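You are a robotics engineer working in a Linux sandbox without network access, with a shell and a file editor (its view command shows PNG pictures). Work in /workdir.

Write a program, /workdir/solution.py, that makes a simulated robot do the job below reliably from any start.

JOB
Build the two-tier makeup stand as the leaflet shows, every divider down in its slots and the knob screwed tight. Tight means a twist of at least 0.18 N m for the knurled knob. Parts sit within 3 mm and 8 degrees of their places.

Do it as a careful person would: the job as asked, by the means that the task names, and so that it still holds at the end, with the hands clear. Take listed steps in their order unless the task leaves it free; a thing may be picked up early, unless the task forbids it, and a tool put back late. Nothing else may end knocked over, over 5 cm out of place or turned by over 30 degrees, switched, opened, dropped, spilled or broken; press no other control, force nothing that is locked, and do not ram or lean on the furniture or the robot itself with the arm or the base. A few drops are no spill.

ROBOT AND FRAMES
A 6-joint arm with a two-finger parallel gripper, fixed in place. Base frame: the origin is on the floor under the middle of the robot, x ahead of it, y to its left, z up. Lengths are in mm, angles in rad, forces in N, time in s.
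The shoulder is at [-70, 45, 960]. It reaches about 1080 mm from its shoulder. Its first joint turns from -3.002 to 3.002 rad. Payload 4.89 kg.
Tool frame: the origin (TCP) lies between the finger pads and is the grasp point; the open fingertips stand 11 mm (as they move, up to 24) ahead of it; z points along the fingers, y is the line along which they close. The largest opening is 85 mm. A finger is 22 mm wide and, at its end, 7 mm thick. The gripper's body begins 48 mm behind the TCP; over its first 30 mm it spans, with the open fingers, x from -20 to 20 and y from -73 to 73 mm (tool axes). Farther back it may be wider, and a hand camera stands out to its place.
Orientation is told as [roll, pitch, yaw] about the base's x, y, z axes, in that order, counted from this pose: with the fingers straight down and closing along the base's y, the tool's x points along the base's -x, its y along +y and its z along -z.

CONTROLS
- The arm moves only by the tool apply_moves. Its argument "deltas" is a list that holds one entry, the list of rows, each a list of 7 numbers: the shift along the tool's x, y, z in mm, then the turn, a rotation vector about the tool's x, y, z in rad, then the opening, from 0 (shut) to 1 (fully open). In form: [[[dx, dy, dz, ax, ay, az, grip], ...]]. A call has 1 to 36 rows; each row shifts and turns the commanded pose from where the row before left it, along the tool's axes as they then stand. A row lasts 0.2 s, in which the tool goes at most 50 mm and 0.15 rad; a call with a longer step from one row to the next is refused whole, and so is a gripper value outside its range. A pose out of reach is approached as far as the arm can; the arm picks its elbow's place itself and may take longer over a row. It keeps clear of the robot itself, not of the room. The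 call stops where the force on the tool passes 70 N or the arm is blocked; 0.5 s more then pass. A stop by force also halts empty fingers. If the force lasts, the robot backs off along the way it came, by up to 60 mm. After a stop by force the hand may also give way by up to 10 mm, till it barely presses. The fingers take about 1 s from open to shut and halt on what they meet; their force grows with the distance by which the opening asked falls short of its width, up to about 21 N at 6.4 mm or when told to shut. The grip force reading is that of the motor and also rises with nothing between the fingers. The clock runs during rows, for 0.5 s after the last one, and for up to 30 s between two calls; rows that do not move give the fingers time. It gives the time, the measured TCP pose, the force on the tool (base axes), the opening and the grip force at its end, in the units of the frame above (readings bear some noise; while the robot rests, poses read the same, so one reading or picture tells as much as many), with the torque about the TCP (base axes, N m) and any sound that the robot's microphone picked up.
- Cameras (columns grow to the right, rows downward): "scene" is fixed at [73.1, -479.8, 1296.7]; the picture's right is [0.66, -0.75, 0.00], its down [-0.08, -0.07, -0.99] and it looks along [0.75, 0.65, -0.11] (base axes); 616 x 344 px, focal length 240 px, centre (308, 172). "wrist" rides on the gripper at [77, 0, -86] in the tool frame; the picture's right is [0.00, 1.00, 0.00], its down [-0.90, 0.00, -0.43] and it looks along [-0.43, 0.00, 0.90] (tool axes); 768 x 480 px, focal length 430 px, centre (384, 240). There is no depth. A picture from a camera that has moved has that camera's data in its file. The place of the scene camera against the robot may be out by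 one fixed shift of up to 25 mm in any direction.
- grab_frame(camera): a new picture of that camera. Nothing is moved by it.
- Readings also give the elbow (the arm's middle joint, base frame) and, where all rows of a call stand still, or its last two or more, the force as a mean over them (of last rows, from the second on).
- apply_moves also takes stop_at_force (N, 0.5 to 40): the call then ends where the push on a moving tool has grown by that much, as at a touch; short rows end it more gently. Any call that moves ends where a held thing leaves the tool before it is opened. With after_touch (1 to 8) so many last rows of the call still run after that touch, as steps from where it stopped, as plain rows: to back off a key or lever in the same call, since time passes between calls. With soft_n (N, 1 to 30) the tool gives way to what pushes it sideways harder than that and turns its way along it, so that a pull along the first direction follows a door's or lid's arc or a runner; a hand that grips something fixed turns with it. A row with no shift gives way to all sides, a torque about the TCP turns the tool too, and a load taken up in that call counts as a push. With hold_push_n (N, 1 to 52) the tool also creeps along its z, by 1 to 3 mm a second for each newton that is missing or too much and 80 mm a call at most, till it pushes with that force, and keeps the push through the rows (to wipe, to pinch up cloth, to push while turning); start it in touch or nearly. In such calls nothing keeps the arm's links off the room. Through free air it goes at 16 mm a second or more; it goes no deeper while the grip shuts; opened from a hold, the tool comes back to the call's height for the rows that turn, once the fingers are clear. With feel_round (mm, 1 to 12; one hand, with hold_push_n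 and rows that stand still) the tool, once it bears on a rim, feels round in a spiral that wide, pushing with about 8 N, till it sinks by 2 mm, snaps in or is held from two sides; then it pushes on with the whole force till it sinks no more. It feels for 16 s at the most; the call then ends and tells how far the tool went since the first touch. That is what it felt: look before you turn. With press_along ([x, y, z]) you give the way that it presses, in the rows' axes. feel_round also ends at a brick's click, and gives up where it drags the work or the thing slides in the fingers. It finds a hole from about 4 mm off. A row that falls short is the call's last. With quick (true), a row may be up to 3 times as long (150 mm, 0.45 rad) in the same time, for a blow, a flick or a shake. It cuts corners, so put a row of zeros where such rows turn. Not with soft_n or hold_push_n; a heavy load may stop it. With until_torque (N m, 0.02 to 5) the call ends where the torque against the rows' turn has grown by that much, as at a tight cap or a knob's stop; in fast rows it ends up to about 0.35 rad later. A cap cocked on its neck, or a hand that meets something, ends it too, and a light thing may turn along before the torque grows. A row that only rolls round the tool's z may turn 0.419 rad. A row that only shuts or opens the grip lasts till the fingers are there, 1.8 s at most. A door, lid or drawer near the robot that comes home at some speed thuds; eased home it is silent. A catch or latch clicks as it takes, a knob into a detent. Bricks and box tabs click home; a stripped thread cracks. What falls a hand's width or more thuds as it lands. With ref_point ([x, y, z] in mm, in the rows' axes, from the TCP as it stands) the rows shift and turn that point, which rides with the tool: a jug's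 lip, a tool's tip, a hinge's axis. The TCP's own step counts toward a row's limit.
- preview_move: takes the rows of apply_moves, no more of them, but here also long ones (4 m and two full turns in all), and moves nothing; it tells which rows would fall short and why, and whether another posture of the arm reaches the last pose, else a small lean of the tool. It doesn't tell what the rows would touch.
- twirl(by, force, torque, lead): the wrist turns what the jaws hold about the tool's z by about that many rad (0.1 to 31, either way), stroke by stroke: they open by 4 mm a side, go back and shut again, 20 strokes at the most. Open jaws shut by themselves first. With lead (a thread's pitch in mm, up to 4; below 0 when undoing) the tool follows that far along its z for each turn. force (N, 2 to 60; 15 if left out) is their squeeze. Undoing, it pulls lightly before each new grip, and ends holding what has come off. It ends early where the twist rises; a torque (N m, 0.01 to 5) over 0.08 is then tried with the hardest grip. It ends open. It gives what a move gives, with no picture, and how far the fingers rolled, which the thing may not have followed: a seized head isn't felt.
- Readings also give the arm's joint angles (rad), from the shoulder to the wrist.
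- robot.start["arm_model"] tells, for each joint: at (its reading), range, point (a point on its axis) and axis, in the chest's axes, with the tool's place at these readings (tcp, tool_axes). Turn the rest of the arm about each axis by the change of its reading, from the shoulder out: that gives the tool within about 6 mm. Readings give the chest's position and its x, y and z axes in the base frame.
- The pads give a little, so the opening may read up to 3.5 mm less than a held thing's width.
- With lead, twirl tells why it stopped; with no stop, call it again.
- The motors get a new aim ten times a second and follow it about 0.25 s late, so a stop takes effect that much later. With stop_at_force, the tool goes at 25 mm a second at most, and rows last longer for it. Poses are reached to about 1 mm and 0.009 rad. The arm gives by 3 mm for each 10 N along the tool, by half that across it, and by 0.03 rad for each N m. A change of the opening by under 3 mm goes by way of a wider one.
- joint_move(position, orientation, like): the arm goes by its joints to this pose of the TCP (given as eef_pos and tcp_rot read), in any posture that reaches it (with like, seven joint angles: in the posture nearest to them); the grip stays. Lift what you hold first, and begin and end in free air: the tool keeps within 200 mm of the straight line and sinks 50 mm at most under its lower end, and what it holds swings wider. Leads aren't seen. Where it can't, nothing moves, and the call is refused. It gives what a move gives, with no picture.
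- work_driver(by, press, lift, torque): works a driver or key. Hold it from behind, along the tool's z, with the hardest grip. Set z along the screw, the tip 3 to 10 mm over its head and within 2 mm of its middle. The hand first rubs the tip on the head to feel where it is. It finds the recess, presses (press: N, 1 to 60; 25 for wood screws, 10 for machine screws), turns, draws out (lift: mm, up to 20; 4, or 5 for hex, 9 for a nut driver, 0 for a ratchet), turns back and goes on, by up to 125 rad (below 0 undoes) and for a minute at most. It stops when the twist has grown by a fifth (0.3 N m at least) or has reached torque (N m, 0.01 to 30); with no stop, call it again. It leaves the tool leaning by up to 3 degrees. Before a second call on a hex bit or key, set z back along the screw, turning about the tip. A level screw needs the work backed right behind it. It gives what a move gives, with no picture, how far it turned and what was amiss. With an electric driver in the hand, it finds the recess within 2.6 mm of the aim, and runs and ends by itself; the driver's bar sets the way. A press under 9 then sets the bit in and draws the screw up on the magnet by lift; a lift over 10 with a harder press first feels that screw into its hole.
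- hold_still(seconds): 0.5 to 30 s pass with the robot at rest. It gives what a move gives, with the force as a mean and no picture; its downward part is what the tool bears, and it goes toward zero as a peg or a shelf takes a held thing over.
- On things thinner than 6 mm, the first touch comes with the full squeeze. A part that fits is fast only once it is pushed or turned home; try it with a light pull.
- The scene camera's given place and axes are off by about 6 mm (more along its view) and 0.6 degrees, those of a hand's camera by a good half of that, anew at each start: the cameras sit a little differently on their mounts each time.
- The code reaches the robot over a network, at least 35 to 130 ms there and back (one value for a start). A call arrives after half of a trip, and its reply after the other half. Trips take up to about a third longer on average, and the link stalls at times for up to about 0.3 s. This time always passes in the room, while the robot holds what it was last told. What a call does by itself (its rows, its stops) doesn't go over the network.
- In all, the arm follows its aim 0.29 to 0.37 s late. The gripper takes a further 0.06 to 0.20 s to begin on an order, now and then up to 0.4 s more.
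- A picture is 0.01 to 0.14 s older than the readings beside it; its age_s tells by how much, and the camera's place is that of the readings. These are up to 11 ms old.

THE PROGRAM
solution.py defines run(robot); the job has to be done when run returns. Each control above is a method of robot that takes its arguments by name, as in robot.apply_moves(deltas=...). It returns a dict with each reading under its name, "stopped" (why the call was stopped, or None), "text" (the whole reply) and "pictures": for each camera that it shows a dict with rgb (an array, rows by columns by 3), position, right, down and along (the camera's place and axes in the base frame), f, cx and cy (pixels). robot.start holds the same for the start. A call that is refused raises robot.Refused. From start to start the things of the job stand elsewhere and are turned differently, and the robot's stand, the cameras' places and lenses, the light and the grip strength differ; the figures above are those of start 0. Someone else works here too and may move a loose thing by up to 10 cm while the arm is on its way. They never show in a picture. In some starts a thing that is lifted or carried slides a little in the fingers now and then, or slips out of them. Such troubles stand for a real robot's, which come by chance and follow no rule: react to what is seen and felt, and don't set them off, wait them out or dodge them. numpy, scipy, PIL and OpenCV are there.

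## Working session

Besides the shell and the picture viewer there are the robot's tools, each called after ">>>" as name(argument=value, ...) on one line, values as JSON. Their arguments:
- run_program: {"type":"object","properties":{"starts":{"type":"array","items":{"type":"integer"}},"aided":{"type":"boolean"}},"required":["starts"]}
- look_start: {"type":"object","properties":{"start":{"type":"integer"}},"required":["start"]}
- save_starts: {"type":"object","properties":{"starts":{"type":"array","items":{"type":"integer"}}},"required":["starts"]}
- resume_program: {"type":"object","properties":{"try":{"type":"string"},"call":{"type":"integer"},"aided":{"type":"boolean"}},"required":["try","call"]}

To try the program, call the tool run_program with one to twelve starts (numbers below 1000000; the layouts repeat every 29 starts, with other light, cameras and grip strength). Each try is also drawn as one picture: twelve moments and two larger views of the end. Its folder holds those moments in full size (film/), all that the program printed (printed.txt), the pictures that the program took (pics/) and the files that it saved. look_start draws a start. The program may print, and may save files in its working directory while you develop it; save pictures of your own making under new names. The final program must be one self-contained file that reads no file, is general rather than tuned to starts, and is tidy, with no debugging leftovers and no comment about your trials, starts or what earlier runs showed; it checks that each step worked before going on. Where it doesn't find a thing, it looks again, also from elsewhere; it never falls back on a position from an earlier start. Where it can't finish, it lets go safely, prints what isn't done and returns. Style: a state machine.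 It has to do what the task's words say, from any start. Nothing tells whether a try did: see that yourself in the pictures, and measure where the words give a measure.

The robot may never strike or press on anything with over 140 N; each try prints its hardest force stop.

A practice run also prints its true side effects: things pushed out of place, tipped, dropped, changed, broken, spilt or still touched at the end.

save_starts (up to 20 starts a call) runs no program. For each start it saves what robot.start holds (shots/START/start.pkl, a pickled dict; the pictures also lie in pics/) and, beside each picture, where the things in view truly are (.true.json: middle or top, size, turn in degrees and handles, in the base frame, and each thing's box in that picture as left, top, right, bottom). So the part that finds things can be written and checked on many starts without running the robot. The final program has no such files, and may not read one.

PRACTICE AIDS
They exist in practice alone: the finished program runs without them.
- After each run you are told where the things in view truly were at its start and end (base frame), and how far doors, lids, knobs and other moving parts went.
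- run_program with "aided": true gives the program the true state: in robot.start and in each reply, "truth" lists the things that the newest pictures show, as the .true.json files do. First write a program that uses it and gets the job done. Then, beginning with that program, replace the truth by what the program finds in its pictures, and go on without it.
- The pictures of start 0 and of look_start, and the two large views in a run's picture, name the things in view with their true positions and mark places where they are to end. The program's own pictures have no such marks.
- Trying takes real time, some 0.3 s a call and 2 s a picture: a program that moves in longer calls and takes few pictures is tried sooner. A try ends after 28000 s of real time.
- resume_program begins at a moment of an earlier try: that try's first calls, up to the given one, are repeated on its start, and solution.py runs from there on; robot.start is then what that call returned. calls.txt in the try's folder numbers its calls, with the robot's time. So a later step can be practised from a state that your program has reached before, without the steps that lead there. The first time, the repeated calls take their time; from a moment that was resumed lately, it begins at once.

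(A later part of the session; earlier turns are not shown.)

```bash
cd /workdir; cat src/e_scene.py
```

```text
# --------------------------------------------------------------------- scene

CELL = 8.0
CELLS = np.dstack(np.meshgrid(*[CELL * np.arange(-160, 160)] * 2, TABLE, indexing='ij'))    # a map at table height
LEAFLET_FROM, LEAFLET_SLOPE = 830.0, 2.0    # the leaflet leans back, at least this far from the robot


def columns(solid):
    """Points that fill the space under a solid's top, down to the table."""
    top = solid[solid[:, 2] > solid[:, 2].max() - 3.5]
    hull = top[cv2.convexHull(np.float32(top[:, :2]), returnPoints=False)[:, 0]]
    outline = edge(np.r_[hull, hull[:1]], 3.0)[:, 0] * [1, 1, 0]
    return np.concatenate([outline + z * UP for z in np.arange(solid[:, 2].max(), TABLE, -6.0)])


class Scene:
    """What is known of the things on the table."""

    def __init__(self):
        self.base = None        # the exact pose of the stand's base
        self.fitted = []        # (kind, pose in the base's frame) for each part on the stand
        self.seen = {}          # kind: (score, poses) of the loose parts, as last seen
        self.racks = {}         # kind of divider: the pose of its rack
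        self.table = np.zeros(CELLS.shape[:2], bool)    # the cells in which the bare table has been seen

    def left(self, kind):
        """How many parts of this kind are still to be fitted."""
        return LEAFLET.count(kind) - sum(other is kind for other, _ in self.fitted)

    def loose(self):
        """The kinds of which parts are still to be fitted."""
        return list(dict.fromkeys(LEAFLET[len(self.fitted):]))

    def place_of(self, kind):
        """A fitted part's pose in the base's frame."""
        return next((place for other, place in self.fitted if other is kind), np.eye(4))

    def tray(self):
        """The stand's uppermost tray, by whose rim the stand is measured."""
        return BASE if self.left(TIER) else TIER

    def stand(self, above=-1.0):
        """The stand's convex solids in the base's frame, but for those that end under a height."""
        solids = [BASE.body, POST] + [apply(place, kind.body) for kind, place in self.fitted]
        return [solid for solid in solids if solid[:, 2].max() > above]

    def stand_cover(self, view, above=-1.0):
        return view.cover([apply(self.base, solid) for solid in self.stand(above)], 2)

    def things(self, but=()):
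        """(colour, convex solid) for all that is known to stand on the table, but for loose parts at these poses."""
        colours = ['white', 'white'] + [kind.colour for kind, _ in self.fitted]
        things = [(colour, apply(self.base, solid)) for colour, solid in zip(colours, self.stand())]
        things += [('brass', apply(pose, RACKS[kind])) for kind, pose in self.racks.items()]
        return things + [(kind.colour, apply(pose, kind.body)) for kind, (_, poses) in self.seen.items()
                         for pose in poses if kind is not BASE and not any(pose is other for other in but)]

    def obstacles(self, but=()):
        """Points on the things that the hand has to keep clear of."""
        return np.concatenate([columns(solid) for _, solid in self.things(but)])

    def note_table(self, view):
        other = ~grown(~grown(~view.masks['table'], 10), 8)
        self.table |= view.shows(view.project(CELLS.reshape(-1, 3)), other).reshape(self.table.shape)

    def leaflet_heights(self):
        """How high the leaflet may stand over each cell: it rises from where it begins to hide the table."""
        hidden = largest_patch(~largest_patch(self.table)) & (np.hypot(CELLS[..., 0], CELLS[..., 1]) > LEAFLET_FROM)
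        return LEAFLET_SLOPE * CELL * np.maximum(depth_in(hidden) - 1, 0)

    def leaflet(self):
        """Points on the leaflet's face."""
        heights = self.leaflet_heights()
        return (CELLS + heights[..., None] * UP)[(heights > 0) & (heights < 280)]

    def leaflet_cover(self, view):
        spots = view.on_level(np.dstack(np.indices(view.size)[::-1]), TABLE)
        rows, cols = np.clip(np.rint((spots - CELLS[0, 0]) / CELL), 0, len(CELLS) - 1).astype(int).T[:2]
        return (self.leaflet_heights() > 0)[rows.T, cols.T]

    def sightings(self, view, kind, hidden):
        """Where a view may show the stand, a loose part or a row of dividers: (score, poses) for each."""
        if kind is BASE:
            solids = [solid for solid in self.stand() if np.hypot(*solid.mean(0)[:2]) < 10]
            found = view.sightings(('white', 'brass', 'teal', 'pink') if self.fitted else ('white',),
                                   solids, TABLE, [0.0], hidden)
            return [(score, [pose]) for score, pose in found if score > (0.45 if self.base is not None else 0.6)]
        if self.base is not None:
            hidden = hidden | self.stand_cover(view)
        if kind not in DIVIDERS:
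            found = view.sightings([kind.colour], [kind.body], TABLE, [0.0], hidden)
            return [(score, [pose]) for score, pose in found if score > 0.7]
        count = self.left(kind)
        row = [frame((0, (i - (count - 1) / 2) * RACK_PITCH, 0)) for i in range(count)]
        found = view.sightings([kind.colour], [apply(place, kind.body) for place in row], RACK_FLOOR,
                               np.arange(0, np.pi, 0.15 if count > 1 else 0.08), hidden)
        return [(score, [pose @ place for place in row]) for score, pose in found if score > 0.5]

    def note(self, view, kinds, hidden):
        """Records what a view shows of these kinds. Each patch of it goes to the kind that matches best."""
        found = [(score, kind, poses) for kind in kinds for score, poses in self.sightings(view, kind, hidden)]
        taken = []
        for score, kind, poses in sorted(found, key=first, reverse=True):
            pixel = view.project(apply(poses[0], kind.height / 2 * UP))
            if any(other is kind or other.colour == kind.colour and gap(pixel, spot) < 30 for other, spot in taken):
                continue
            taken.append((kind, pixel))
            if score > self.seen.get(kind, (0.0,))[0] - 0.05:
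                self.seen[kind] = score, poses
                if kind in DIVIDERS:
                    self.note_rack(kind, poses)

    def note_rack(self, kind, poses):
        """Records a rack's pose. Its dividers fill one end of it."""
        options = [poses[0] @ frame((0, 1.5 * RACK_PITCH, 0)), poses[-1] @ frame((0, -1.5 * RACK_PITCH, 0))]
        last = self.racks.get(kind, options[0])
        self.racks[kind] = min(options, key=lambda pose: gap(pose[:3, 3], last[:3, 3]))

    def track(self, view, hidden):
        """Measures the stand anew, also if it has been moved; tells whether the view shows it."""
        tray, last = self.tray(), self.base
        place = self.place_of(tray)
        top = place[2, 3] + tray.height + 1

        def refit(base):
            self.base = base
            pose, share = view.fit(tray, base @ place, (1.5, 1.5, 0, 0, 0, 0.01), hidden | self.stand_cover(view, top))
            self.base = pose @ inverse(place) if share > 0.65 else last
            return share > 0.65

        def rough(sighting):
            return view.measure(tray, spun(sighting, yaw_of(last)) @ place, hidden)[0] @ inverse(place)

        return refit(last) or any(refit(rough(poses[0])) for _, poses in self.sightings(view, BASE, hidden))

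    def take(self, kind):
        """Forgets where the next part of this kind was."""
        score, poses = self.seen.pop(kind, (0.0, []))
        if poses and self.left(kind) > 1:
            self.seen[kind] = score, poses[1 - self.left(kind):]

    def stray_evidence(self, view, kind):
        """How much each pixel speaks for showing a part of this kind that is none of the known things."""
        things = self.things()
        known = view.cover([solid for colour, solid in things if colour == kind.colour], 5)
        return np.float32(np.select([known | view.fingers | self.leaflet_cover(view),
                                     closed(view.masks[kind.colour], 7),
                                     view.cover([solid for _, solid in things])], [0, 1, -0.3], -1))

    def stray_places(self, view, kind):
        """Where a view shows patches that may be a stray part of this kind."""
        patches = grown(depth_in(self.stray_evidence(view, kind) > 0) > 1.5, 1)
        _, _, stats, pixels = cv2.connectedComponentsWithStats(np.uint8(patches))
        places = view.on_level(pixels[1:], TABLE + 20)
        areas = stats[1:, cv2.CC_STAT_AREA] * (np.linalg.norm(places - view.camera[:3, 3], axis=1) / view.focal) ** 2
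        return list(places[(areas > 150) & (areas < 40000)])

    def measure_stray(self, views, kind, place):
        """The pose of a part of this kind that lies anyhow near a place, or None."""
        evidence = [self.stray_evidence(view, kind) for view in views]
        pose, match = fit_silhouettes(views, evidence, kind, place)
        sights = [(view, grown(layer == 0, 1) | (layer < 0) & (layer > -1) & ~grown(layer > 0, 4))
                  for view, layer in zip(views, evidence)]
        doubt = np.array([2, 2, 2, 0.05, 0.05, 0.05 * (kind in DIVIDERS)])
        pose, share = fit_edges(sights, kind, pose, doubt, marks=False)
        pose = kind.plainest(pose)
        up = np.sign(pose[2, :3]) * (np.abs(pose[2, :3]) > np.cos(0.09))    # its axis that is about upright, if any
        level = turned(pose, np.cross(pose[:3, :3] @ up, UP), apply(pose, kind.middle))
        drop = min(FLOORS - kind.heights(level).min(), key=abs)
        if up.any() and abs(drop) < 2.5:
            doubt *= np.r_[up == 0, up != 0]
            pose, share = fit_edges(sights, kind, shifted(level, drop * UP), doubt, (3, 2), marks=False)
        return pose if match > 0.6 and share > 0.4 else None

    def confirm(self, views, kind, slot):
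        """Records a part as fitted if the views, the last of them new, show it on its seat; tells whether they do."""
        fitted = self.fitted
        self.fitted = fitted + [(kind, self.seat(kind, slot))]
        shown = self.track(views[-1], views[-1].fingers)
        self.fitted = fitted
        if not shown:
            return False
        seat = self.base @ self.seat(kind, slot)
        if kind in DIVIDERS:
            sights = [(view, view.fingers | self.stand_cover(view, kind.seat - TABLE + 20)) for view in views]
            doubt = 1.5, 0.5, 3, 0, 0.04, 0.01
        else:
            sights = [(view, view.fingers) for view in views]
            doubt = 0.3, 0.3, 3, 0, 0, 0.03 * bool(kind.period)
        pose, share = fit_edges(sights, kind, seat, doubt)
        if share < 0.4 or np.abs(kind.heights(pose) - kind.heights(seat)).max() > 2.5:
            return False
        self.fitted = fitted + [(kind, inverse(self.base) @ upright(np.r_[pose[:2, 3], kind.seat], yaw_of(pose)))]
        return True

    def free_slots(self, kind):
        filled = [round(np.arctan2(place[1, 3], place[0, 3]) / QUARTER) % 4
                  for other, place in self.fitted if other is kind]
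        return [slot for slot in range(4) if slot not in filled]

    def seat(self, kind, slot):
        """Where a part belongs, in the base's frame. A divider's x axis points away from the post."""
        if kind not in DIVIDERS:
            return frame((kind.seat - TABLE) * UP)
        hub, tray = DIVIDERS[kind]
        inner = apply(self.place_of(hub), 15 * direction(slot * QUARTER))
        outer = apply(self.place_of(tray), (tray.radius - 7) * direction(slot * QUARTER))
        yaw = np.arctan2(outer[1] - inner[1], outer[0] - inner[0])
        middle = inner * [1, 1, 0] + (SLOT_END - 15 + kind.radius) * direction(yaw)
        return upright(middle + (kind.seat - TABLE) * UP, yaw)


# ------------------------------------------------------------------ planning

CARRYING_HEIGHT = STUD_TOP + 20     # of a held part's underside
FREE_HEIGHT = STUD_TOP + 50         # of the TCP with an empty hand
MOST_DROP = {TALL_HUB: 40, TALL_DIVIDER: 8}     # how far they may slide home where the hand can't follow
LEANS = sorted(np.arange(-8, 9) / 10, key=lambda lean: abs(lean) + lean / 4)


def hand_blocks(opening):
    """The boxes that hold the hand and its camera: least and greatest x, y (to either side) and z."""
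    y, z = opening / 2, fingertip(opening)
    return np.array([[(-11, y, z - 38), (11, y + 8, z)],
                     [(-8, y, z - 38), (8, y + 15, z - 8)],
                     [(-20, y, -90), (20, y + 32, z - 37)],
                     [(-20, 0, -90), (20, 73, -48)],
                     [(-45, 0, -260), (45, 50, -78)],
                     [(20, 0, -130), (100, 25, -68)]])


def spread(width):
    """The opening with which the fingers just come free of a part."""
    return min(width + 12, FULL_OPENING)


def lowest_fingertip(tool, width):
    return apply(tool, box((-11, 11), (-width / 2 - 7, width / 2 + 7), (fingertip(width),)))[:, 2].min()


def grip_pose(kind, angle, lean):
    """The tool's pose in the frame of the part that it holds."""
    grip, axes = kind.grip, attitude(kind.grip.angle + angle, lean)
    thin = grip.high - grip.low < 12
    aside = np.clip(30 * lean, -6, 6) * thin        # the pads then bear with their lower corner
    middle = (grip.low + grip.high) / 2
    to_tip = (middle - grip.low - (11 - abs(aside)) * abs(np.sin(lean))) / np.cos(lean)
    return frame(middle * UP + axes @ [-aside, 0, to_tip - fingertip(grip.width)], axes)


def pinches(kind, pose):
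    """The ways to shut the fingers on a part that lies anyhow.

    Each is the width, the tool's pose in the part's frame, and the line along which they close, in that frame.
    """
    waist = 15 * UP if kind in (TIER, KNOB) else kind.middle
    floor = kind.heights(pose).min() + (5.0 if kind is TIER else 0.3)
    lines = [direction(angle) for angle in np.arange(0, 3.1, QUARTER if kind in DIVIDERS else np.pi / 8)]
    for line in lines + [UP] * (kind is not TIER):
        width = TIER.grip.width if kind is TIER else np.ptp(kind.body @ line)
        for sign, lean in itertools.product((1, -1), np.arange(-8, 9) / 8):
            across = sign * pose[:3, :3] @ line
            if abs(across[2]) < 0.35:
                down = unit(across * across[2] - UP)
                axes = np.c_[np.cross(across, down), across, down] @ turn([0, lean, 0])
                tool = frame(apply(pose, waist) - (fingertip(width) - 9) * axes[:, 2], axes)
                tool = shifted(tool, max(floor - lowest_fingertip(tool, width), 0) * UP)
                if apply(inverse(tool) @ pose, kind.body)[:, 2].min() > -45 or kind is TIER and abs(lean) < 0.4:
                    yield width, inverse(pose) @ tool, line


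def lift_off(kind):
    """How far a part is lifted straight up to be clear of its neighbours."""
    return kind.height + 10 if kind in DIVIDERS else 35.0


def entry(kind):
    """The height at which a part's underside meets the stand."""
    return DIVIDERS[kind][0].seat + DIVIDERS[kind][0].height if kind in DIVIDERS else STUD_TOP


class Planner:
    """Chooses among the ways to hold a part, by the arm's reach and the room for the hand."""

    def __init__(self, arm, scene):
        self.arm, self.scene = arm, scene

    def clearance(self, tool, openings, obstacles):
        """How far the hand and wrist stay from the obstacles and, but for the fingers, from the table."""
        blocks = np.concatenate([hand_blocks(opening) for opening in openings])
        points = apply(inverse(tool), obstacles)
        points[:, 1] = np.abs(points[:, 1])
        points = points[(points[:, 1] < 90) & (np.abs(points[:, 0]) < 120)][:, None]
        outside = np.maximum(np.maximum(blocks[:, 0] - points, points - blocks[:, 1]), 0)
        body = apply(tool, np.concatenate([box(*block.T) for block in blocks[-2:]]))
        joints = self.arm.wrist_joints(tool)
        wrist = min(np.linalg.norm(obstacles - joints[:, None], axis=2).min(), joints[:, 2].min() - TABLE)
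        hand = min(np.linalg.norm(outside, axis=2).min(initial=20.0), body[:, 2].min() - TABLE - 5)
        return min(hand, wrist - WRIST_RADIUS)

    def reaches(self, tool, lift):
        return self.arm.reaches(tool) and self.arm.reaches(shifted(tool, lift * UP))

    def grips(self, kind, pose, obstacles):
        """The ways to take a part, the least leaning first: (cost, the tool's pose in its frame)."""
        for lean in LEANS:
            options = []
            for angle in kind.turns():
                grip = grip_pose(kind, angle, lean)
                tool = pose @ grip
                if self.reaches(tool, lift_off(kind)):
                    room = self.clearance(tool, (kind.grip.width, kind.grip.opening), obstacles)
                    if room > 2.5:
                        cost = abs(lean) + lean / 4 + 0.01 * abs(self.arm.posture(tool)[1]) + 0.2 / room
                        options.append((cost, grip))
            yield from sorted(options, key=first)

    def placing(self, kind, held, slot, obstacles):
        """The best turn of a held part on the stand and how far over its seat it is let go, or None."""
        if kind is KNOB and abs(heading_lean_roll(inverse(held))[1]) > 0.05:
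            return None
        options = []
        for angle in kind.turns():
            tool = self.scene.base @ spun(self.scene.seat(kind, slot), angle) @ inverse(held)
            if not self.reaches(tool, CARRYING_HEIGHT - kind.seat):
                continue
            openings = kind.grip.width, spread(kind.grip.width)
            drop = next((drop for drop in range(0, MOST_DROP.get(kind, 0) + 1, 2)
                         if self.clearance(shifted(tool, drop * UP), openings, obstacles) > 1.5), None)
            if drop is not None:
                twist = self.arm.posture(tool)[1]
                options.append((abs(twist + 2.4 if kind is KNOB else twist) + drop / 4, angle, drop))
        return min(options)[1:] if options else None

    def best_grip(self, kind, pose, slot, obstacles):
        """The cheapest grip by which the part at this pose can also be fitted: (cost, grip), or (inf, None)."""
        for cost, grip in self.grips(kind, pose, obstacles):
            if self.placing(kind, inverse(grip), slot, obstacles):
                return cost, grip
        return np.inf, None

    def choose(self, kind):
        """Which loose part of this kind to take, by what grip and for which slot: (pose, grip, slot)."""
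        poses = self.scene.seen[kind][1]
        slots = self.scene.free_slots(kind) if kind in DIVIDERS else [0]
        table = []
        for index, pose in enumerate(poses):
            obstacles = self.scene.obstacles(but=poses[:index + 1])
            table.append([self.best_grip(kind, pose, slot, obstacles) for slot in slots])
        order = min(itertools.permutations(range(len(slots))),
                    key=lambda order: sum(min(row[i][0], 9.0) * (1.1 - n / 30)
                                          for n, (row, i) in enumerate(zip(table, order))))
        return poses[0], table[0][order[0]][1], slots[order[0]]

    def free_places(self, kind, obstacles):
        """A choice of places on the bare table with room round a part, at an easy distance; the best first."""
        margins = CELL * depth_in(largest_patch(self.scene.table))[::4, ::4]
        places, margins = CELLS[::4, ::4][margins > 30], margins[margins > 30]
        rooms = cKDTree(obstacles[:, :2]).query(places[:, :2])[0] - kind.radius
        ways = gap(places.T, self.scene.base[:3, 3])
        costs = np.maximum(gap(places.T, self.arm.shoulder), 660) / 3 + ways / 12
        costs -= np.minimum(rooms, 70) + np.minimum(margins, 70) / 2
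        fit = (rooms > 15) & (margins > kind.radius) & (ways > BASE.radius)
        return places[fit][np.argsort(costs[fit])][:24:3]

    def resting_place(self, kind, held, width, axes, obstacles):
        """The tool's pose for setting a held part down in a free place, with its axes turned so, or None."""
        corners = kind.body @ axes.T
        tool = frame(-(axes @ kind.middle) * [1, 1, 0] - corners[:, 2].min() * UP, axes) @ inverse(held)
        if lowest_fingertip(tool, width) < -0.5:
            return None
        for place in self.free_places(kind, obstacles):
            tools = [upright(place, yaw) @ tool for yaw in np.arange(16) * np.pi / 8]
            rooms = [(min(self.clearance(option, (spread(width),), obstacles), 15), option) for option in tools
                     if self.reaches(option, 60)]
            costs = [(abs(self.arm.posture(option)[1]) - room, option) for room, option in rooms if room > 5]
            if costs:
                return min(costs, key=first)[1]
        return None

    def retrieval(self, kind, pose):
        """How to take a part that can't be fitted from where it lies, and set it down as upright as may be.

        Gives the width, the tool's pose in the part's frame and the tool's pose for setting it down, or None.
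        """
        obstacles = np.r_[self.scene.obstacles(but=[pose]), self.scene.leaflet()]
        near = obstacles[gap(obstacles.T, pose[:3, 3]) < 450]
        options = []
        for width, grip, line in pinches(kind, pose):
            tool = pose @ grip
            room = self.clearance(tool, (width, spread(width)), near) if self.reaches(tool, 60) else 0
            other = direction(0) if line is UP else UP
            for up in (other, -other, np.cross(line, other), np.cross(other, line)) if room > 1 else ():
                leans = np.arccos(np.clip([-tool[2, 2], -up @ grip[:3, 2]], -1, 1))
                if leans[1] < 1.05:
                    cost = 10 * kind.disorder(up) + leans.max() + 2 / room + 0.02 * abs(self.arm.posture(tool)[1])
                    options.append((cost, width, grip, np.array([line, np.cross(up, line), up])))
        for _, width, grip, axes in sorted(options, key=first)[:30]:
            rest = self.resting_place(kind, inverse(grip), width, axes, obstacles)
            if rest is not None:
                return width, grip, rest
        return None
```

```bash
cd /workdir; cat src/f_job.py
```

```text
# ----------------------------------------------------------------------- job

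# The camera's distance from the shoulder, its height, and by how much of a step its bearings are offset.
SURVEY_RINGS = ((540, 1210, 0.0), (700, 1160, 0.5), (440, 1160, 0.5), (740, 1130, 0.0))
SURVEY_STEP = 0.35
CALIBRATION_VIEWS = ((1.6, 460, 190), (1.7, 235, 0), (0, 460, -190), (-1.6, 460, 190), (-1.7, 235, 0), (0, 235, 0))
NUDGES = (0.0, 0.0, 0.6, -0.6, 1.2, -1.2, 0.0, 1.8, -1.8)   # sideways, from try to try
LEAD_IN = 1.5           # a divider enters the hub's slot this far out from its place
PITCH = 1.25            # of the knob's thread
TIGHT = 0.28            # N m
MOST_VISITS = 12        # to one state for one part


class Stuck(Exception):
    """The job can't go on; the text says why."""


class Job:
    """The state machine: each state is a method that gives the next state."""

    def __init__(self, robot):
        self.robot = robot
        self.arm = Arm(robot)
        self.scene = Scene()
        self.planner = Planner(self.arm, self.scene)
        self.mount = np.eye(4)      # how the camera sits, against where it is said to be
        self.visits = Counter()
        self.bearings = []          # in which to look for the table at first
        self.pose = None            # where the next part stands
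        self.astray = False         # whether it has left its first place
        self.width = 0.0            # across which it is held
        self.grip = None            # the tool's pose in its frame, as planned
        self.held = None            # its pose in the tool's frame, while it is held
        self.rest = None            # the tool's pose for setting it down on the table
        self.slot = 0               # which of the four slots a divider goes into
        self.angle = 0.0            # the part's turn on its seat
        self.drop = 0.0             # how far over its seat it is let go
        self.misses = 0             # how often it has failed to go in

    def run(self):
        state = self.survey
        try:
            while state:
                self.visits[state] += 1
                if self.visits[state] > MOST_VISITS:
                    raise Stuck(f'the step "{state.__name__}" keeps failing')
                state = state()
        except (Stuck, self.robot.Refused) as reason:
            self.give_up(reason)

    @property
    def kind(self):
        return LEAFLET[len(self.scene.fitted)]

    # Looking.

    def look(self):
        """Takes a picture, which also tells exactly where the tool is."""
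        view = View(self.robot.grab_frame(camera='wrist')['pictures']['wrist'], self.mount, self.arm.opening)
        self.arm.correct(view.tool)
        return view

    def look_from(self, pose):
        self.arm.grip = FULL_OPENING
        self.arm.travel(pose, FREE_HEIGHT)
        view = self.look()
        self.scene.note_table(view)
        return view

    def look_at_stand(self, heading=0.0, distance=235.0):
        top = self.scene.tray().seat + 45
        return self.look_from(self.arm.viewpoint(self.scene.base[:3, 3] * [1, 1, 0] + top * UP, distance, heading))

    def sweep(self, rings):
        """Yields views of the whole table, ring by ring round the robot."""
        arm = self.arm

        def over_table(stops):
            cells = CELLS[largest_patch(self.scene.table)].T
            bearings = np.r_[self.bearings, arm.bearing(cells)[np.abs(gap(cells, arm.shoulder) - 750) < 250]]
            return [stop for stop in stops if bearings.min() + 0.1 < stop < bearings.max() - 0.1]

        for radius, z, offset in rings:
            left = list(SURVEY_STEP * (np.arange(-7, 8) + offset))
            while stops := over_table(left):
                stop = min(stops, key=lambda stop: abs(stop - arm.bearing(arm.aim[:3, 3])))
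                left.remove(stop)
                yield self.look_from(arm.viewpoint(arm.around(stop, radius, z), 0, lean=-0.18))

    # States: finding things.

    def survey(self):
        """Looks over the table for the base and all parts."""
        scene = self.scene
        scene.seen.pop(BASE, None)
        self.bearings += [self.arm.bearing(self.arm.aim[:3, 3]) + side for side in (-0.5, 0.5)]
        for ring in SURVEY_RINGS:
            for view in self.sweep([ring]):
                scene.note(view, [BASE] + scene.loose(), view.fingers)
            if len(scene.seen) > len(scene.loose()):
                break
        if BASE not in scene.seen:
            raise Stuck('the base is nowhere to be seen')
        return self.calibrate_camera

    def calibrate_camera(self):
        """Measures the camera's mount, and the base, from views all round the base."""
        place = self.scene.seen[BASE][1][0][:3, 3]
        views, bases = [], []
        for heading, distance, aside in CALIBRATION_VIEWS:
            view = self.look_from(self.arm.viewpoint(place + 40 * UP, distance, heading, aside=aside))
            found = self.scene.sightings(view, BASE, view.fingers)
            if not found:
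                return self.survey
            self.scene.seen[BASE] = max(found, key=first)
            rough = self.scene.seen[BASE][1][0]
            views.append(view)
            bases.append(view.fit(BASE, rough, (8, 8, 8, 0.02, 0.02, 0), view.fingers, (12, 6, 3), marks=False)[0])
            if gap(rough[:3, 3], place) > 25:
                return self.calibrate_camera
            place = rough[:3, 3]
        mount, base, rim_share = calibrate(views, bases)
        base, share = view.measure(BASE, base, view.fingers)
        if min(rim_share, share) < 0.7:
            return self.calibrate_camera
        self.mount, self.scene.base = mount, base
        return self.locate

    def locate(self):
        """Finds the next part: where it was last seen, else anywhere on the table."""
        if self.astray or self.visits[self.locate] > 4:
            return self.search
        if self.kind in self.scene.seen and self.look_closely():
            return self.choose_grip
        for view in self.sweep(SURVEY_RINGS):
            self.scene.note(view, self.scene.loose(), view.fingers)
            if self.kind in self.scene.seen and self.look_closely():
                return self.choose_grip
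        return self.search

    def look_closely(self):
        """Measures the next part from near by, following it if it has been moved; tells whether it is there."""
        kind, scene, arm = self.kind, self.scene, self.arm
        poses = scene.seen.pop(kind)[1]
        for heading, distance in ((0, 280), (0, 280), (1.5, 330), (-1.5, 330)):
            middle = np.mean([pose[:3, 3] for pose in poses], 0)
            if kind in DIVIDERS:
                heading += wrap(yaw_of(poses[0]) + QUARTER / 2 - arm.bearing(middle), QUARTER)
            view = self.look_from(arm.viewpoint(middle + kind.height / 2 * UP, distance, heading))
            scene.note(view, scene.loose(), view.fingers)
            if kind not in scene.seen:
                continue
            score, poses = scene.seen.pop(kind)
            fits = [view.measure(kind, pose, view.fingers | scene.stand_cover(view)) for pose in poses]
            stayed = gap(np.mean([pose[:3, 3] for pose in poses], 0), middle) < 30
            if stayed and min(share for _, share in fits) > 0.4:
                poses = [pose for pose, _ in fits]
                scene.seen[kind] = score, min(poses, poses[::-1], key=lambda row: gap(row[0][:3, 3], arm.shoulder))
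                return True
        return False

    def search(self):
        """Finds a part that is astray, however it lies: first where it was last, then anywhere on the table."""
        kind, scene, arm = self.kind, self.scene, self.arm
        self.astray = True
        scene.take(kind)
        last = np.r_[(scene.base if self.pose is None else self.pose)[:2, 3], TABLE]
        nearby = (self.look_from(arm.viewpoint(last, 400, heading)) for heading in (0, 1.6, -1.6))
        tried = []
        for view in itertools.chain(nearby, self.sweep(SURVEY_RINGS)):
            scene.track(view, view.fingers)
            for place in sorted(scene.stray_places(view, kind), key=lambda place: gap(place, last)):
                if gap(place, arm.shoulder) < 1100 and all(gap(place, other) > 40 for other in tried):
                    tried.append(place)
                    views = [self.look_from(arm.viewpoint(place + 20 * UP, 270, heading, 0.1))
                             for heading in (-1.9, 0, 1.9)]
                    pose = scene.measure_stray(views, kind, place)
                    if pose is not None:
                        return self.found(pose, views[1])
        raise Stuck(f'no {kind.name} is to be seen')

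    def found(self, pose, view):
        """Records a stray part's pose, and gives the state that takes it."""
        kind, scene = self.kind, self.scene
        standing = pose[2, 2] > 0.9999 and pose[2, 3] < RACK_FLOOR + 1
        self.pose = view.measure(kind, pose, view.fingers)[0] if standing and kind.period == QUARTER else pose
        scene.seen[kind] = 1.0, [self.pose] + scene.seen.get(kind, (0.0, []))[1]
        return self.choose_grip if standing else self.retrieve

    # States: taking a part.

    def choose_grip(self):
        """Plans a grip by which the part can be fitted."""
        self.pose, self.grip, self.slot = self.planner.choose(self.kind)
        self.width = self.kind.grip.width
        return self.retrieve if self.grip is None else self.grasp

    def grasp(self):
        """Goes down round the part, shuts the fingers, and measures how it sits in them."""
        kind, arm = self.kind, self.arm
        hover = kind.height - kind.grip.low + 15
        arm.grip = kind.grip.opening
        arm.travel(shifted(self.pose @ self.grip, hover * UP), FREE_HEIGHT)
        if self.centre(hover) and arm.sink(hover - 3) and self.centre(0):
            arm.open(0)
            if self.holds():
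                self.measure_hold()
                return self.lift
            arm.open(kind.grip.opening)
        arm.rise(hover, step=8.0)
        return self.locate

    def centre(self, height):
        """Measures the part and moves to a height over the grip on it; tells whether it is still there."""
        kind, view = self.kind, self.look()
        doubt = 0.5 if kind in DIVIDERS else 2, 2, 0, 0, 0, 0.03 * bool(kind.period)
        pose, share = view.fit(kind, self.pose, doubt, view.fingers, (10, 4, 2))
        if share > 0.35:
            self.pose = pose
            self.arm.line(shifted(pose @ self.grip, height * UP), step=2.0)
        return share > 0.35

    def holds(self):
        return -3.5 < self.arm.opening - self.width < 3

    def measure_hold(self):
        """Measures the part in the shut fingers, which have drawn it to their middle."""
        kind, view = self.kind, self.look()
        across = view.tool[:3, 1] * [1, 1, 0]
        pose = shifted(self.pose, across * (across @ (view.tool - self.pose)[:3, 3]))
        if kind in DIVIDERS:
            pose = spun(pose, wrap(np.arctan2(across[1], across[0]) + QUARTER - yaw_of(pose), np.pi))
        else:
            fitted, share = view.fit(kind, pose, (1, 1, 0, 0, 0, 0.02 * bool(kind.period)), view.fingers)
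            pose = fitted if share > 0.35 else pose
        self.pose, self.held = pose, inverse(view.tool) @ pose

    def lift(self):
        """Lifts the part clear of its neighbours."""
        self.arm.rise(lift_off(self.kind), step=8.0)
        self.scene.take(self.kind)
        self.misses = 0
        return self.carry if self.holds() else self.dropped

    def carry(self):
        """Brings the part over its seat."""
        kind, arm = self.kind, self.arm
        obstacles = self.scene.obstacles()
        placing = self.planner.placing(kind, self.held, self.slot, obstacles)
        if placing is None:
            self.rest = self.planner.resting_place(kind, self.held, self.width, np.eye(3), obstacles)
            return self.set_down
        self.angle, self.drop = placing
        goal = self.over_seat(CARRYING_HEIGHT)
        if kind is TIER:
            return self.find_stand
        arm.travel(goal, goal[2, 3])
        return self.align

    def retrieve(self):
        """Takes up a part that has fallen over, or can't be fitted from where it stands, to set it down better."""
        kind, arm = self.kind, self.arm
        plan = self.planner.retrieval(kind, self.pose)
        if plan is None:
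            raise Stuck(f'the hand can\'t get at the {kind.name}')
        self.width, self.grip, self.rest = plan
        tool, hover = self.pose @ self.grip, np.ptp(kind.heights(self.pose)) + 12
        arm.grip = spread(self.width)
        arm.travel(shifted(tool, hover * UP), FREE_HEIGHT)
        view = self.look()
        if view.fit(kind, self.pose, (1, 1, 1, 0, 0, 0), view.fingers, (3, 2), marks=False)[1] < 0.25:
            return self.search
        arm.line(shifted(tool, hover * UP), step=2.0)
        arm.sink(hover - 7, step=2.0)
        self.steer(shifted(tool, 7 * UP), np.zeros(3), tool[:3, :2], (1.0, 0.5))
        arm.sink(7, step=1.0)
        arm.open(0)
        if not self.holds():
            arm.open(spread(self.width))
            arm.rise(hover, step=6.0)
            return self.search
        self.held = inverse(self.look().tool) @ self.pose
        self.scene.take(kind)
        if not self.comes_free(hover):
            self.let_go()
            raise Stuck(f'the {kind.name} is stuck')
        return self.set_down

    def set_down(self):
        """Sets the held part down on the table."""
        kind, arm = self.kind, self.arm
        if self.rest is None:
            raise Stuck(f'there is no place to set the {kind.name} down')
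        above = shifted(self.rest, 20 * UP)
        if self.holds():
            arm.travel(above, CARRYING_HEIGHT + kind.radius + 40)
        if not self.holds():
            return self.dropped
        self.look()
        arm.line(above, step=2.0)
        self.lay_down(28)
        return self.search

    def lay_down(self, depth):
        self.arm.sink(depth, step=1.5)
        self.pose = self.arm.aim @ self.held
        self.let_go()

    def let_go(self):
        self.arm.ease()
        self.arm.open(spread(self.width))
        self.arm.rise(30, step=6.0)
        self.held = None

    def dropped(self):
        """Starts anew on a part that has left the fingers. Over the stand, it may have fallen into place."""
        self.pose, self.held = self.arm.aim @ self.held, None
        seat = self.scene.base @ self.scene.seat(self.kind, self.slot)
        return self.inspect if gap(self.pose[:3, 3], seat[:3, 3]) < 10 else self.search

    # States: fitting a part.

    def over_seat(self, height):
        """The tool's pose that puts the held part over its seat, with its underside at this height."""
        seat = self.scene.base @ self.scene.seat(self.kind, self.slot)
        nudge = NUDGES[self.misses % len(NUDGES)]
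        if self.kind in DIVIDERS:
            seat = seat @ frame((LEAD_IN, nudge, 0))
        else:
            seat = seat @ upright(nudge * direction(self.misses), 0.03 * nudge)
        return shifted(spun(seat, self.angle), (height - self.kind.seat) * UP) @ inverse(self.held)

    def hidden_by_hand(self, view):
        """The pixels that the fingers and the held part cover, even if it has slid down."""
        body = apply(view.tool @ self.held, self.kind.body)
        return view.fingers | view.cover([np.r_[body, body - 8 * UP]], 4)

    def find_stand(self):
        """Measures the stand from beside it, where the held part doesn't hide it."""
        arm, scene = self.arm, self.scene
        goal = self.over_seat(CARRYING_HEIGHT)
        inward = goal[:3, 1] * np.sign(goal[:3, 1] @ (arm.shoulder - goal[:3, 3]))
        for aside, up in ((200, 50), (-200, 120), (0, 120), (280, 170), (-280, 170)):
            arm.travel(arm.within_reach(shifted(goal, aside * inward + up * UP)), goal[2, 3])
            if not self.holds():
                return self.dropped
            last, view = scene.base, self.look()
            if scene.track(view, self.hidden_by_hand(view)):
                if gap(last[:3, 3], scene.base[:3, 3]) > 3:
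                    return self.carry
                goal = self.over_seat(CARRYING_HEIGHT)
                arm.travel(goal, goal[2, 3])
                return self.align
        raise Stuck('the stand is no longer to be seen')

    def align(self):
        """Steers the part to just over the post or the hub's slot."""
        kind, arm, scene = self.kind, self.arm, self.scene
        if not self.holds():
            return self.dropped
        last, view = scene.base, self.look()
        if kind is not TIER and not scene.track(view, self.hidden_by_hand(view)):
            return self.find_stand
        if gap(last[:3, 3], scene.base[:3, 3]) > 3:
            return self.carry
        arm.line(self.over_seat(CARRYING_HEIGHT), step=4.0)
        arm.sink(CARRYING_HEIGHT - entry(kind) - 10, step=5.0)
        goal, seat = self.over_seat(entry(kind) + 10), scene.base @ scene.seat(kind, self.slot)
        thin = kind in DIVIDERS
        entering = (goal @ self.held)[:3, 3] - thin * kind.radius * seat[:3, 0]
        self.steer(goal, apply(inverse(goal), entering), seat[:3, :2], (0.9, 0.35) if thin else 0.6)
        return self.insert

    def steer(self, goal, point, axes, tolerance):
        """Shifts the tool level till a point of its frame is where it would be at the goal, along two axes."""
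        for _ in range(3):
            error = (apply(goal, point) - apply(self.look().tool, point)) * [1, 1, 0]
            if np.all(np.abs(error @ axes) < tolerance):
                break
            self.arm.line(shifted(self.arm.aim, error))

    def underside(self):
        return (self.arm.aim @ self.held)[2, 3]

    def sink_to(self, height, step=4.0):
        return self.arm.sink(self.underside() - height, step)

    def insert(self):
        """Lowers the part onto its seat; if it catches on the way, lifts it for another try."""
        kind, arm = self.kind, self.arm
        if kind in DIVIDERS:
            outward = (self.scene.base @ self.scene.seat(kind, self.slot))[:3, 0]
            if self.sink_to(entry(kind) + 3, 1.0) and arm.feel(7.5):
                arm.line(shifted(arm.aim, -LEAD_IN * outward))
                if self.sink_to(kind.seat + 22):
                    self.sink_to(kind.seat + (self.drop or -5), 1.5)
        elif self.sink_to(max(POST_TOP - 10, kind.seat + 3), 1.5) and self.sink_to(kind.seat + self.drop + 12):
            self.sink_to(kind.seat + (self.drop or -5), 1.5)
        if not self.holds():
            return self.dropped
        slide = min(7 + 4 * self.misses, 15)     # the part may have slid down in the fingers
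        if self.underside() < (STUD_TOP - 1 if kind is KNOB else kind.seat + self.drop) + slide:
            return self.start_thread if kind is KNOB else self.release
        return self.withdraw

    def withdraw(self):
        """Lifts the part for another try, unless it has become fast on the stand."""
        self.misses += 1
        if self.comes_free(CARRYING_HEIGHT - self.underside()):
            return self.carry
        return self.tighten if self.kind is KNOB else self.release

    def comes_free(self, height):
        """Lifts the held part without pulling hard; tells whether it isn't fast."""
        arm, goal = self.arm, shifted(self.arm.aim, height * UP)
        if not arm.line(goal, step=4.0, guard=TOUCH) and self.holds():
            if arm.tug():
                return False
            arm.line(goal, step=4.0)
        return True

    def release(self):
        self.let_go()
        return self.inspect

    def start_thread(self):
        """Turns the knob without letting go, and tries with a light pull whether its thread has taken."""
        arm = self.arm
        start, axis = arm.aim, (arm.aim @ self.held)[:3, 3]
        angles = np.arange(0.1, WRIST_RANGE - 0.5 - arm.posture(start)[1], 0.12)
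        arm.follow([shifted(turned(start, -angle * UP, axis), -angle * PITCH / 2 / np.pi * UP) for angle in angles],
                   rest=3)
        arm.ease()
        return self.tighten if arm.tug() else self.withdraw

    def tighten(self):
        """Screws the knob down, until it has twice in a row resisted with the full torque."""
        arm, stops = self.arm, 0
        self.held = None
        for _ in range(8):
            reason = arm.twirl(by=15, force=15, torque=TIGHT, lead=PITCH)
            stops = stops + 1 if 'torque asked for' in reason else 0
            if stops == 2 or 'nothing' in reason:
                break
        arm.open(KNOB.grip.opening)
        arm.rise(40, step=6.0)
        if stops < 2:
            raise Stuck('the knob doesn\'t get tight')
        return self.inspect

    def inspect(self):
        """Checks in a picture that the part is on its seat, and goes on to the next."""
        kind, scene = self.kind, self.scene
        self.pose, views = scene.base @ scene.seat(kind, self.slot), []
        for heading, distance in ((0, 235), (1.2, 235), (-1.2, 235), (0, 400), (0, 235)):
            if kind in DIVIDERS:
                heading += wrap(yaw_of(self.pose) + QUARTER - self.arm.bearing(self.pose[:3, 3]), np.pi)
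            last, view = scene.base, self.look_at_stand(heading, distance)
            views.append(view)
            if scene.confirm(views, kind, self.slot):
                self.visits.clear()
                self.astray, self.pose = False, None
                return self.locate if scene.loose() else self.finish
            if gap(last[:3, 3], scene.base[:3, 3]) > 2:
                views = []
        return self.search

    def finish(self):
        print('The stand is built and its knob is tight.')

    def give_up(self, reason):
        """Puts back what is in the hand, and says what isn't done."""
        if self.held is not None and self.holds():
            tool = self.pose @ inverse(self.held)
            self.arm.travel(shifted(tool, lift_off(self.kind) * UP), CARRYING_HEIGHT + self.kind.radius + 40)
            self.lay_down(lift_off(self.kind) + 2)
        self.arm.rise(max(FREE_HEIGHT - self.arm.aim[2, 3], 0.0))
        left = ', '.join(f'{self.scene.left(kind)} x {kind.name}' for kind in self.scene.loose())
        print(f'Stopped: {reason}. Not fitted: {left}. The knob is not tight.')


def run(robot):
    Job(robot).run()
```

```bash
cd /workdir; cat src/z_dev.py src/zz_test.py mk.sh mktest.sh; cat tmp/rv.py tmp/v22.py tmp/t22.py tmp/tl.sh tmp/ed.py; ls runs | tail -20; nproc
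```

```text
# ---- development wrapper (not part of the final file)
import time, traceback, pickle, os, sys
np.set_printoptions(precision=2, suppress=True, linewidth=200)
_LOG = open('log.txt', 'w')
_T0 = time.time()
_S = dict(clock=0.0, truth=[], pics=0, job=None)
def log(*a): print('%6.1f' % _S['clock'], *a, file=_LOG, flush=True)
def P(p): return 'None' if p is None else '[%.1f %.1f %.1f y%.1f]' % (*p[:3, 3], np.degrees(yaw_of(p)))
_NAMES = {'base': 'stand base', 'knob': 'knurled knob'}
def truth_near(kind, pose):
    c = apply(pose, kind.height / 2 * UP)
    ts = [t for t in _S['truth'] if t['name'] == _NAMES.get(kind.name, kind.name)]
    if not ts: return ''
    t = min(ts, key=lambda t: np.linalg.norm(np.array(t['centre']) - c))
    d = c - t['centre']
    if kind is BASE: d[2] = 0
    return 'err(%.1f %.1f %.1f y%.1f t%s)' % (*d, np.degrees(wrap(yaw_of(pose) - np.radians(t['yaw']), kind.period)) if kind.period else 0, t.get('tilt'))
class Spy:
    def __init__(s, robot): s._r = robot; s.start = robot.start; s.Refused = robot.Refused; s.n = 0
    def __getattr__(s, name):
        f = getattr(s._r, name)
        def call(**kw):
            if s.n > 1100 or time.time() - _T0 > 2700: raise RuntimeError('watchdog')
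            r = f(**kw); s.n += 1; _S['n'] = s.n
            _S['clock'] = r.get('clock', _S['clock'])
            if name == 'grab_frame':
                _S['truth'] = r.get('truth', []); _S['pics'] += 1
            elif name == 'twirl': log('   #%d twirl' % s.n, r['eef_pos'], r.get('fingers rolled'), r['stopped'])
            elif r.get('stopped'): log('   #%d stop' % s.n, r['eef_pos'], r['ft_force'], r['stopped'][:60])
            for l in r['text'].split('\n'):
                if 'sound' in l or 'hear' in l: log('   #%d' % s.n, l)
            return r
        return call
def wrapm(cls, name, after):
    f = getattr(cls, name)
    def g(self, *a, **k):
        r = f(self, *a, **k); after(self, r, *a, **k); return r
    g.__name__ = name; setattr(cls, name, g)
def _state(name):
    f = getattr(Job, name)
    def g(self):
        log('#%d p%d' % (_S.get('n', 0), _S['pics']), name.upper(), self.kind.name if self.scene.loose() else '', 'w%.1f' % self.arm.opening,
            'under %.1f' % self.underside() if self.held is not None else '', 'F', self.arm.force)
        pickle.dump(dict(state=name, mount=self.mount, base=self.scene.base, fitted=[(k.name, p) for k, p in self.scene.fitted],
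             seen={k.name: v for k, v in self.scene.seen.items()}, racks={k.name: v for k, v in self.scene.racks.items()}, table=np.packbits(self.scene.table),
             bearings=self.bearings, aim=self.arm.aim, armgrip=self.arm.grip, n=_S.get('n', 0), pics=_S['pics'], opening=self.arm.opening,
             own={k: v for k, v in vars(self).items() if k in ('pose', 'grip', 'held', 'slot', 'angle', 'drop', 'misses', 'astray', 'width', 'rest')}), _STATES); _STATES.flush()
        return f(self)
    g.__name__ = name; setattr(Job, name, g)
_STATES = open('states.pkl', 'wb')
for _n in 'survey calibrate_camera locate choose_grip grasp lift carry search retrieve set_down dropped find_stand align insert withdraw release start_thread tighten inspect finish'.split():
    if hasattr(Job, _n): _state(_n)
wrapm(View, 'fit', lambda s, r, kind, pose, *a, **k: log('      p%d fit' % _S['pics'], kind.name, P(r[0]), 'share %.2f' % r[1], 'd', (r[0] - pose)[:3, 3], '%.1f' % np.degrees(wrap(yaw_of(r[0]) - yaw_of(pose))), truth_near(kind, r[0])))
wrapm(Scene, 'sightings', lambda s, r, view, kind, hidden: r and log('      p%d see' % _S['pics'], kind.name, [('%.2f' % sc, P(ps[0]), truth_near(kind, ps[0])) for sc, ps in {'%.2f' % x[0]: x for x in r}.values()]))
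wrapm(Job, 'choose_grip', lambda s, r: log('   grip lean %.2f slot' % heading_lean_roll(s.grip)[1], s.slot))
wrapm(Job, 'measure_hold', lambda s, r: log('   held', (s.held - inverse(s.grip))[:3, 3], turn_between(s.held, inverse(s.grip))))
_look = Job.look
def _lk(self):
    aim = self.arm.aim; v = _look(self)
    if self.held is not None: log('      p%d held' % _S['pics'], truth_near(self.kind, v.tool @ self.held), 'tool-aim', (v.tool - aim)[:3, 3], 1000 * turn_between(aim, v.tool))
    return v
Job.look = _lk
wrapm(Arm, 'feel', lambda s, r, depth: log('      feel %.1f' % depth, r, 'aim z %.1f' % s.aim[2, 3], s.force, s.reading['moment']))
wrapm(Arm, 'tug', lambda s, r: log('   tug', r, 'aim z %.1f' % s.aim[2, 3], s.force))
def PP(kind, p): return 'None' if p is None else 'mid[%.1f %.1f %.1f] up[%.2f %.2f %.2f] low %.1f ' % (*apply(p, kind.middle), *p[2, :3], kind.heights(p).min()) + truth_near(kind, p)
_fs, _fe = fit_silhouettes, fit_edges
def fit_silhouettes(views, evidence, kind, place):
    r = _fs(views, evidence, kind, place); log('   p%d silhouette' % _S['pics'], place[:2], PP(kind, r[0]), 'match %.2f' % r[1]); return r
def fit_edges(sights, kind, pose, *a, **k):
    r = _fe(sights, kind, pose, *a, **k)
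    if sys._getframe(1).f_code.co_name in ('confirm', 'measure_stray'): log('      p%d edges' % _S['pics'], len(sights), kind.name, PP(kind, r[0]), 'share %.2f' % r[1], 'dz %.1f' % np.abs(kind.heights(r[0]) - kind.heights(pose)).max())
    return r
wrapm(Planner, 'retrieval', lambda s, r, kind, pose: log('   plan', r and ('width %.0f' % r[0], np.array(heading_lean_roll(pose @ r[1])), np.array(heading_lean_roll(r[2])), PP(kind, r[2] @ inverse(r[1])))))
_cal = calibrate
def calibrate(views, bases):
    r = _cal(views, bases); log('   mount', r[0][:3, 3], 1000 * turn_between(np.eye(4), r[0]), 'share %.2f' % r[2]); return r
wrapm(Job, 'give_up', lambda s, r, reason: log('GAVE UP', reason))
def run(robot):
    t = time.time()
    try:
        Job(Spy(robot)).run()
    except Exception:
        log('CRASH', traceback.format_exc())
    log('END real %.0f cpu %.0f pics %d' % (time.time() - t, time.process_time(), _S['pics']))

# ---- drop test (practice only): drops each kind once and lets the program stand it up again
_TESTS = TESTS_HERE
_T = dict(i=0, dropped=False)
Job.kind = property(lambda s: _TESTS[min(_T['i'], len(_TESTS) - 1)])
Scene.loose = lambda s: [k for k in dict.fromkeys(LEAFLET) if k not in _TESTS[:_T['i']]]
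_carry, _choose = Job.carry, Job.choose_grip
def carry(self):
    if _T['dropped']: return _carry(self)
    _T['dropped'] = True
    rng = np.random.default_rng(int(abs(self.robot.start['eef_pos'][0]) * 10 + abs(self.robot.start['ft_force'][0]) * 1000) + _T['i'])
    arm = self.arm; here = arm.aim; base = self.scene.base[:3, 3]
    way = (base - here[:3, 3]) * [1, 1, 0]; d = np.linalg.norm(way)
    go = rng.uniform(*SHARE_HERE) * d
    p = shifted(here, max(go - 40, 0) * unit(way) + (CARRYING_HEIGHT - self.underside()) * UP)
    arm.travel(p, p[2, 3])
    arm.grip = min(self.width + 6, 85)
    arm.line(turned(shifted(p, 60 * unit(way)), rng.uniform(-0.25, 0.25) * UP, p[:3, 3]))
    log('TEST drop', self.kind.name, 'at %.0f from the base' % (d - go))
    return self.dropped
def _next(self, verdict):
    log('TEST', verdict, self.kind.name)
    _T['i'] += 1; _T['dropped'] = False; self.visits.clear(); self.astray, self.pose = False, None
    return self.locate if _T['i'] < len(_TESTS) else None
def choose_grip(self):
    return _next(self, 'OK') if _T['dropped'] else _choose(self)
Job.carry, Job.choose_grip = carry, choose_grip
def _run(self):
    state = self.survey
    while state:
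        try:
            self.visits[state] += 1
            if self.visits[state] > 6: raise Stuck('visits')
            state = state()
        except Stuck as reason:
            self.arm.rise(max(FREE_HEIGHT - self.arm.aim[2, 3], 0.0)); self.held = None
            state = _next(self, 'FAILED (%s)' % reason)
Job.run = _run
#!/bin/sh
# dev build; "sh mk.sh final" leaves the wrapper out
cd /workdir
if [ "$1" = final ]; then cat src/[a-f]_*.py > solution.py; else cat src/[a-f]_*.py src/z_dev.py > solution.py; fi
python3 -m py_compile solution.py && rm -rf __pycache__ && wc -l solution.py
#!/bin/sh
# sh mktest.sh "[KNOB, DISC]" "(0.1, 0.6)"
cd /workdir
cat src/[a-f]_*.py src/z_dev.py > solution.py; sed "s/TESTS_HERE/$1/; s/SHARE_HERE/$2/" src/zz_test.py >> solution.py
python3 -m py_compile solution.py && rm -rf __pycache__ && wc -l solution.py
# review helpers: rebuild views and state from a dev run
from vis import *
import json
exec(source('a','b','c','d','e','f'))
KINDS={k.name:k for k in LEAFLET+[BASE]}
def states(run):
    out=[]
    with open(f'/workdir/runs/{run}/states.pkl','rb') as f:
        while True:
            try: out.append(pickle.load(f))
            except EOFError: return out
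def picture(run,n):
    f=sorted(glob.glob(f'/workdir/runs/{run}/pics/*_wrist.png'))
    f=[x for x in f if not os.path.basename(x).startswith('000')][n-1]
    p=json.load(open(f[:-4]+'.json')); p['rgb']=np.array(Image.open(f).convert('RGB')); return p
def state_at(run,n):
    return [s for s in states(run) if s['pics']<n][-1]
def scene_of(s):
    sc=Scene(); sc.base=s['base']; sc.fitted=[(KINDS[k],p) for k,p in s['fitted']]; sc.seen={KINDS[k]:v for k,v in s['seen'].items()}
    sc.racks={KINDS[k]:v for k,v in s['racks'].items()}; sc.table=np.unpackbits(s['table']).reshape(sc.table.shape)>0 if 'table' in s else sc.table; return sc
def view_at(run,n,opening=None):
    s=state_at(run,n); p=picture(run,n)
    return View(p,s['mount'],s['opening'] if opening is None else opening),p['rgb'],s
# evidence of a stray in three views: python3 v22.py run lastpic kindname [run lastpic kindname ...]
from rv import *
ims=[]
A=sys.argv[1:]
for run,last,name in zip(A[::3],A[1::3],A[2::3]):
    kind=KINDS[name.replace('_',' ')]; last=int(last)
    s=state_at(run,last); sc=scene_of(s)
    if s['state']=='search':
        sc.take(kind)
    vs=[View(picture(run,n),s['mount'],85.3) for n in range(s['pics']+1,last+1)]
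    for v in vs: sc.note_table(v)
    row1,row2=[],[]
    for v,n in zip(vs[-3:],range(last-2,last+1)):
        e=sc.stray_evidence(v,kind); rgb=picture(run,n)['rgb']
        o=(rgb*0.5).astype(np.uint8); o[e>0]=(255,255,0); o[e==0]//=2; o[...,2][e==0]=120; o[...,0][(e<0)&(e>-1)]=140
        ims+=[rgb[110:370,254:514],o[110:370,254:514]]
montage(ims,6,'m.png',0.8)
# planner check on synthetic lying parts
from rv import *
import time
run='019_start30'; S=states(run); s=[x for x in S if x['state']=='choose_grip'][0]
sc=scene_of(s)
for n in range(1,s['pics']+1):
    sc.note_table(View(picture(run,n),s['mount'],85.3))
import pickle
st=pickle.load(open('/workdir/shots/1/start.pkl','rb')); arm=Arm(Fake(st)); pl=Planner(arm,sc)
h=sc.leaflet_heights(); im=np.dstack([np.clip(h,0,255),sc.table*120,largest_patch(sc.table)*120]).astype(np.uint8)
for p in sc.obstacles(): im[int(p[0]/8+160.5),int(p[1]/8+160.5)]=255
for p in pl.free_places(TALL_HUB,sc.obstacles()): im[int(p[0]/8+160.5),int(p[1]/8+160.5)]=(255,255,0)
Image.fromarray(cv2.resize(im[140:,130:],None,fx=4,fy=4,interpolation=0)).save('m.png')
rng=np.random.default_rng(0)
for kind,rot in ((TALL_HUB,[QUARTER,0,0]),(SHORT_HUB,[QUARTER,0,0]),(KNOB,[QUARTER,0,0]),(KNOB,[np.pi,0,0]),(TALL_DIVIDER,[QUARTER,0,0]),(TALL_DIVIDER,[0,QUARTER,0]),(SHORT_DIVIDER,[QUARTER,0,0]),(TIER,[0.2,0,0]),(DISC,[0.3,0,0])):
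    for place in ((430,470),(470,740)):
        p=upright((*place,0),rng.uniform(0,6.28))@frame((0,0,0),turn(rot)); p=shifted(p,(TABLE-kind.heights(p).min())*UP-(p[:3,:3]@kind.middle)*[1,1,0]); p=kind.plainest(p)
        t=time.time(); r=pl.retrieval(kind,p)
        print(kind.name,p[2,:3],'%.1fs'%(time.time()-t),r and (round(r[0]),np.array(heading_lean_roll(p@r[1])),np.array(heading_lean_roll(r[2])),(r[2]@inverse(r[1]))[2,:3],r[2][:3,3]))
#!/bin/sh
grep -E "TEST|silhouette|edges|plan|RETRIEVE|SET_DOWN|SEARCH|DROPPED|stop|CRASH|Error|heard|END|tug|WITHDRAW" $1 | sed 's/stopped in row//; s/the force on the tool changed.*//; s/  */ /g; s/array//g' | cut -c1-${2:-175}
def sub(path, old, new):
    path='/workdir/src/'+path
    s=open(path).read(); assert s.count(old)==1,(path,old[:80],s.count(old)); open(path,'w').write(s.replace(old,new))
def cut(path, start, end, new=''):
    path='/workdir/src/'+path
    s=open(path).read(); assert s.count(start)==1,(path,start,s.count(start)); i=s.index(start); j=s.index(end,i+1) if end else len(s)
    open(path,'w').write(s[:i]+new+s[j:])
018_start20
018_start23
018_start3
018_start7
019_start0
019_start12
019_start15
019_start22
019_start24
019_start30
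019_start32
019_start4
019_start49
019_start5
019_start6
019_start9
020_start1
020_start10
020_start13
020_start7
2
```

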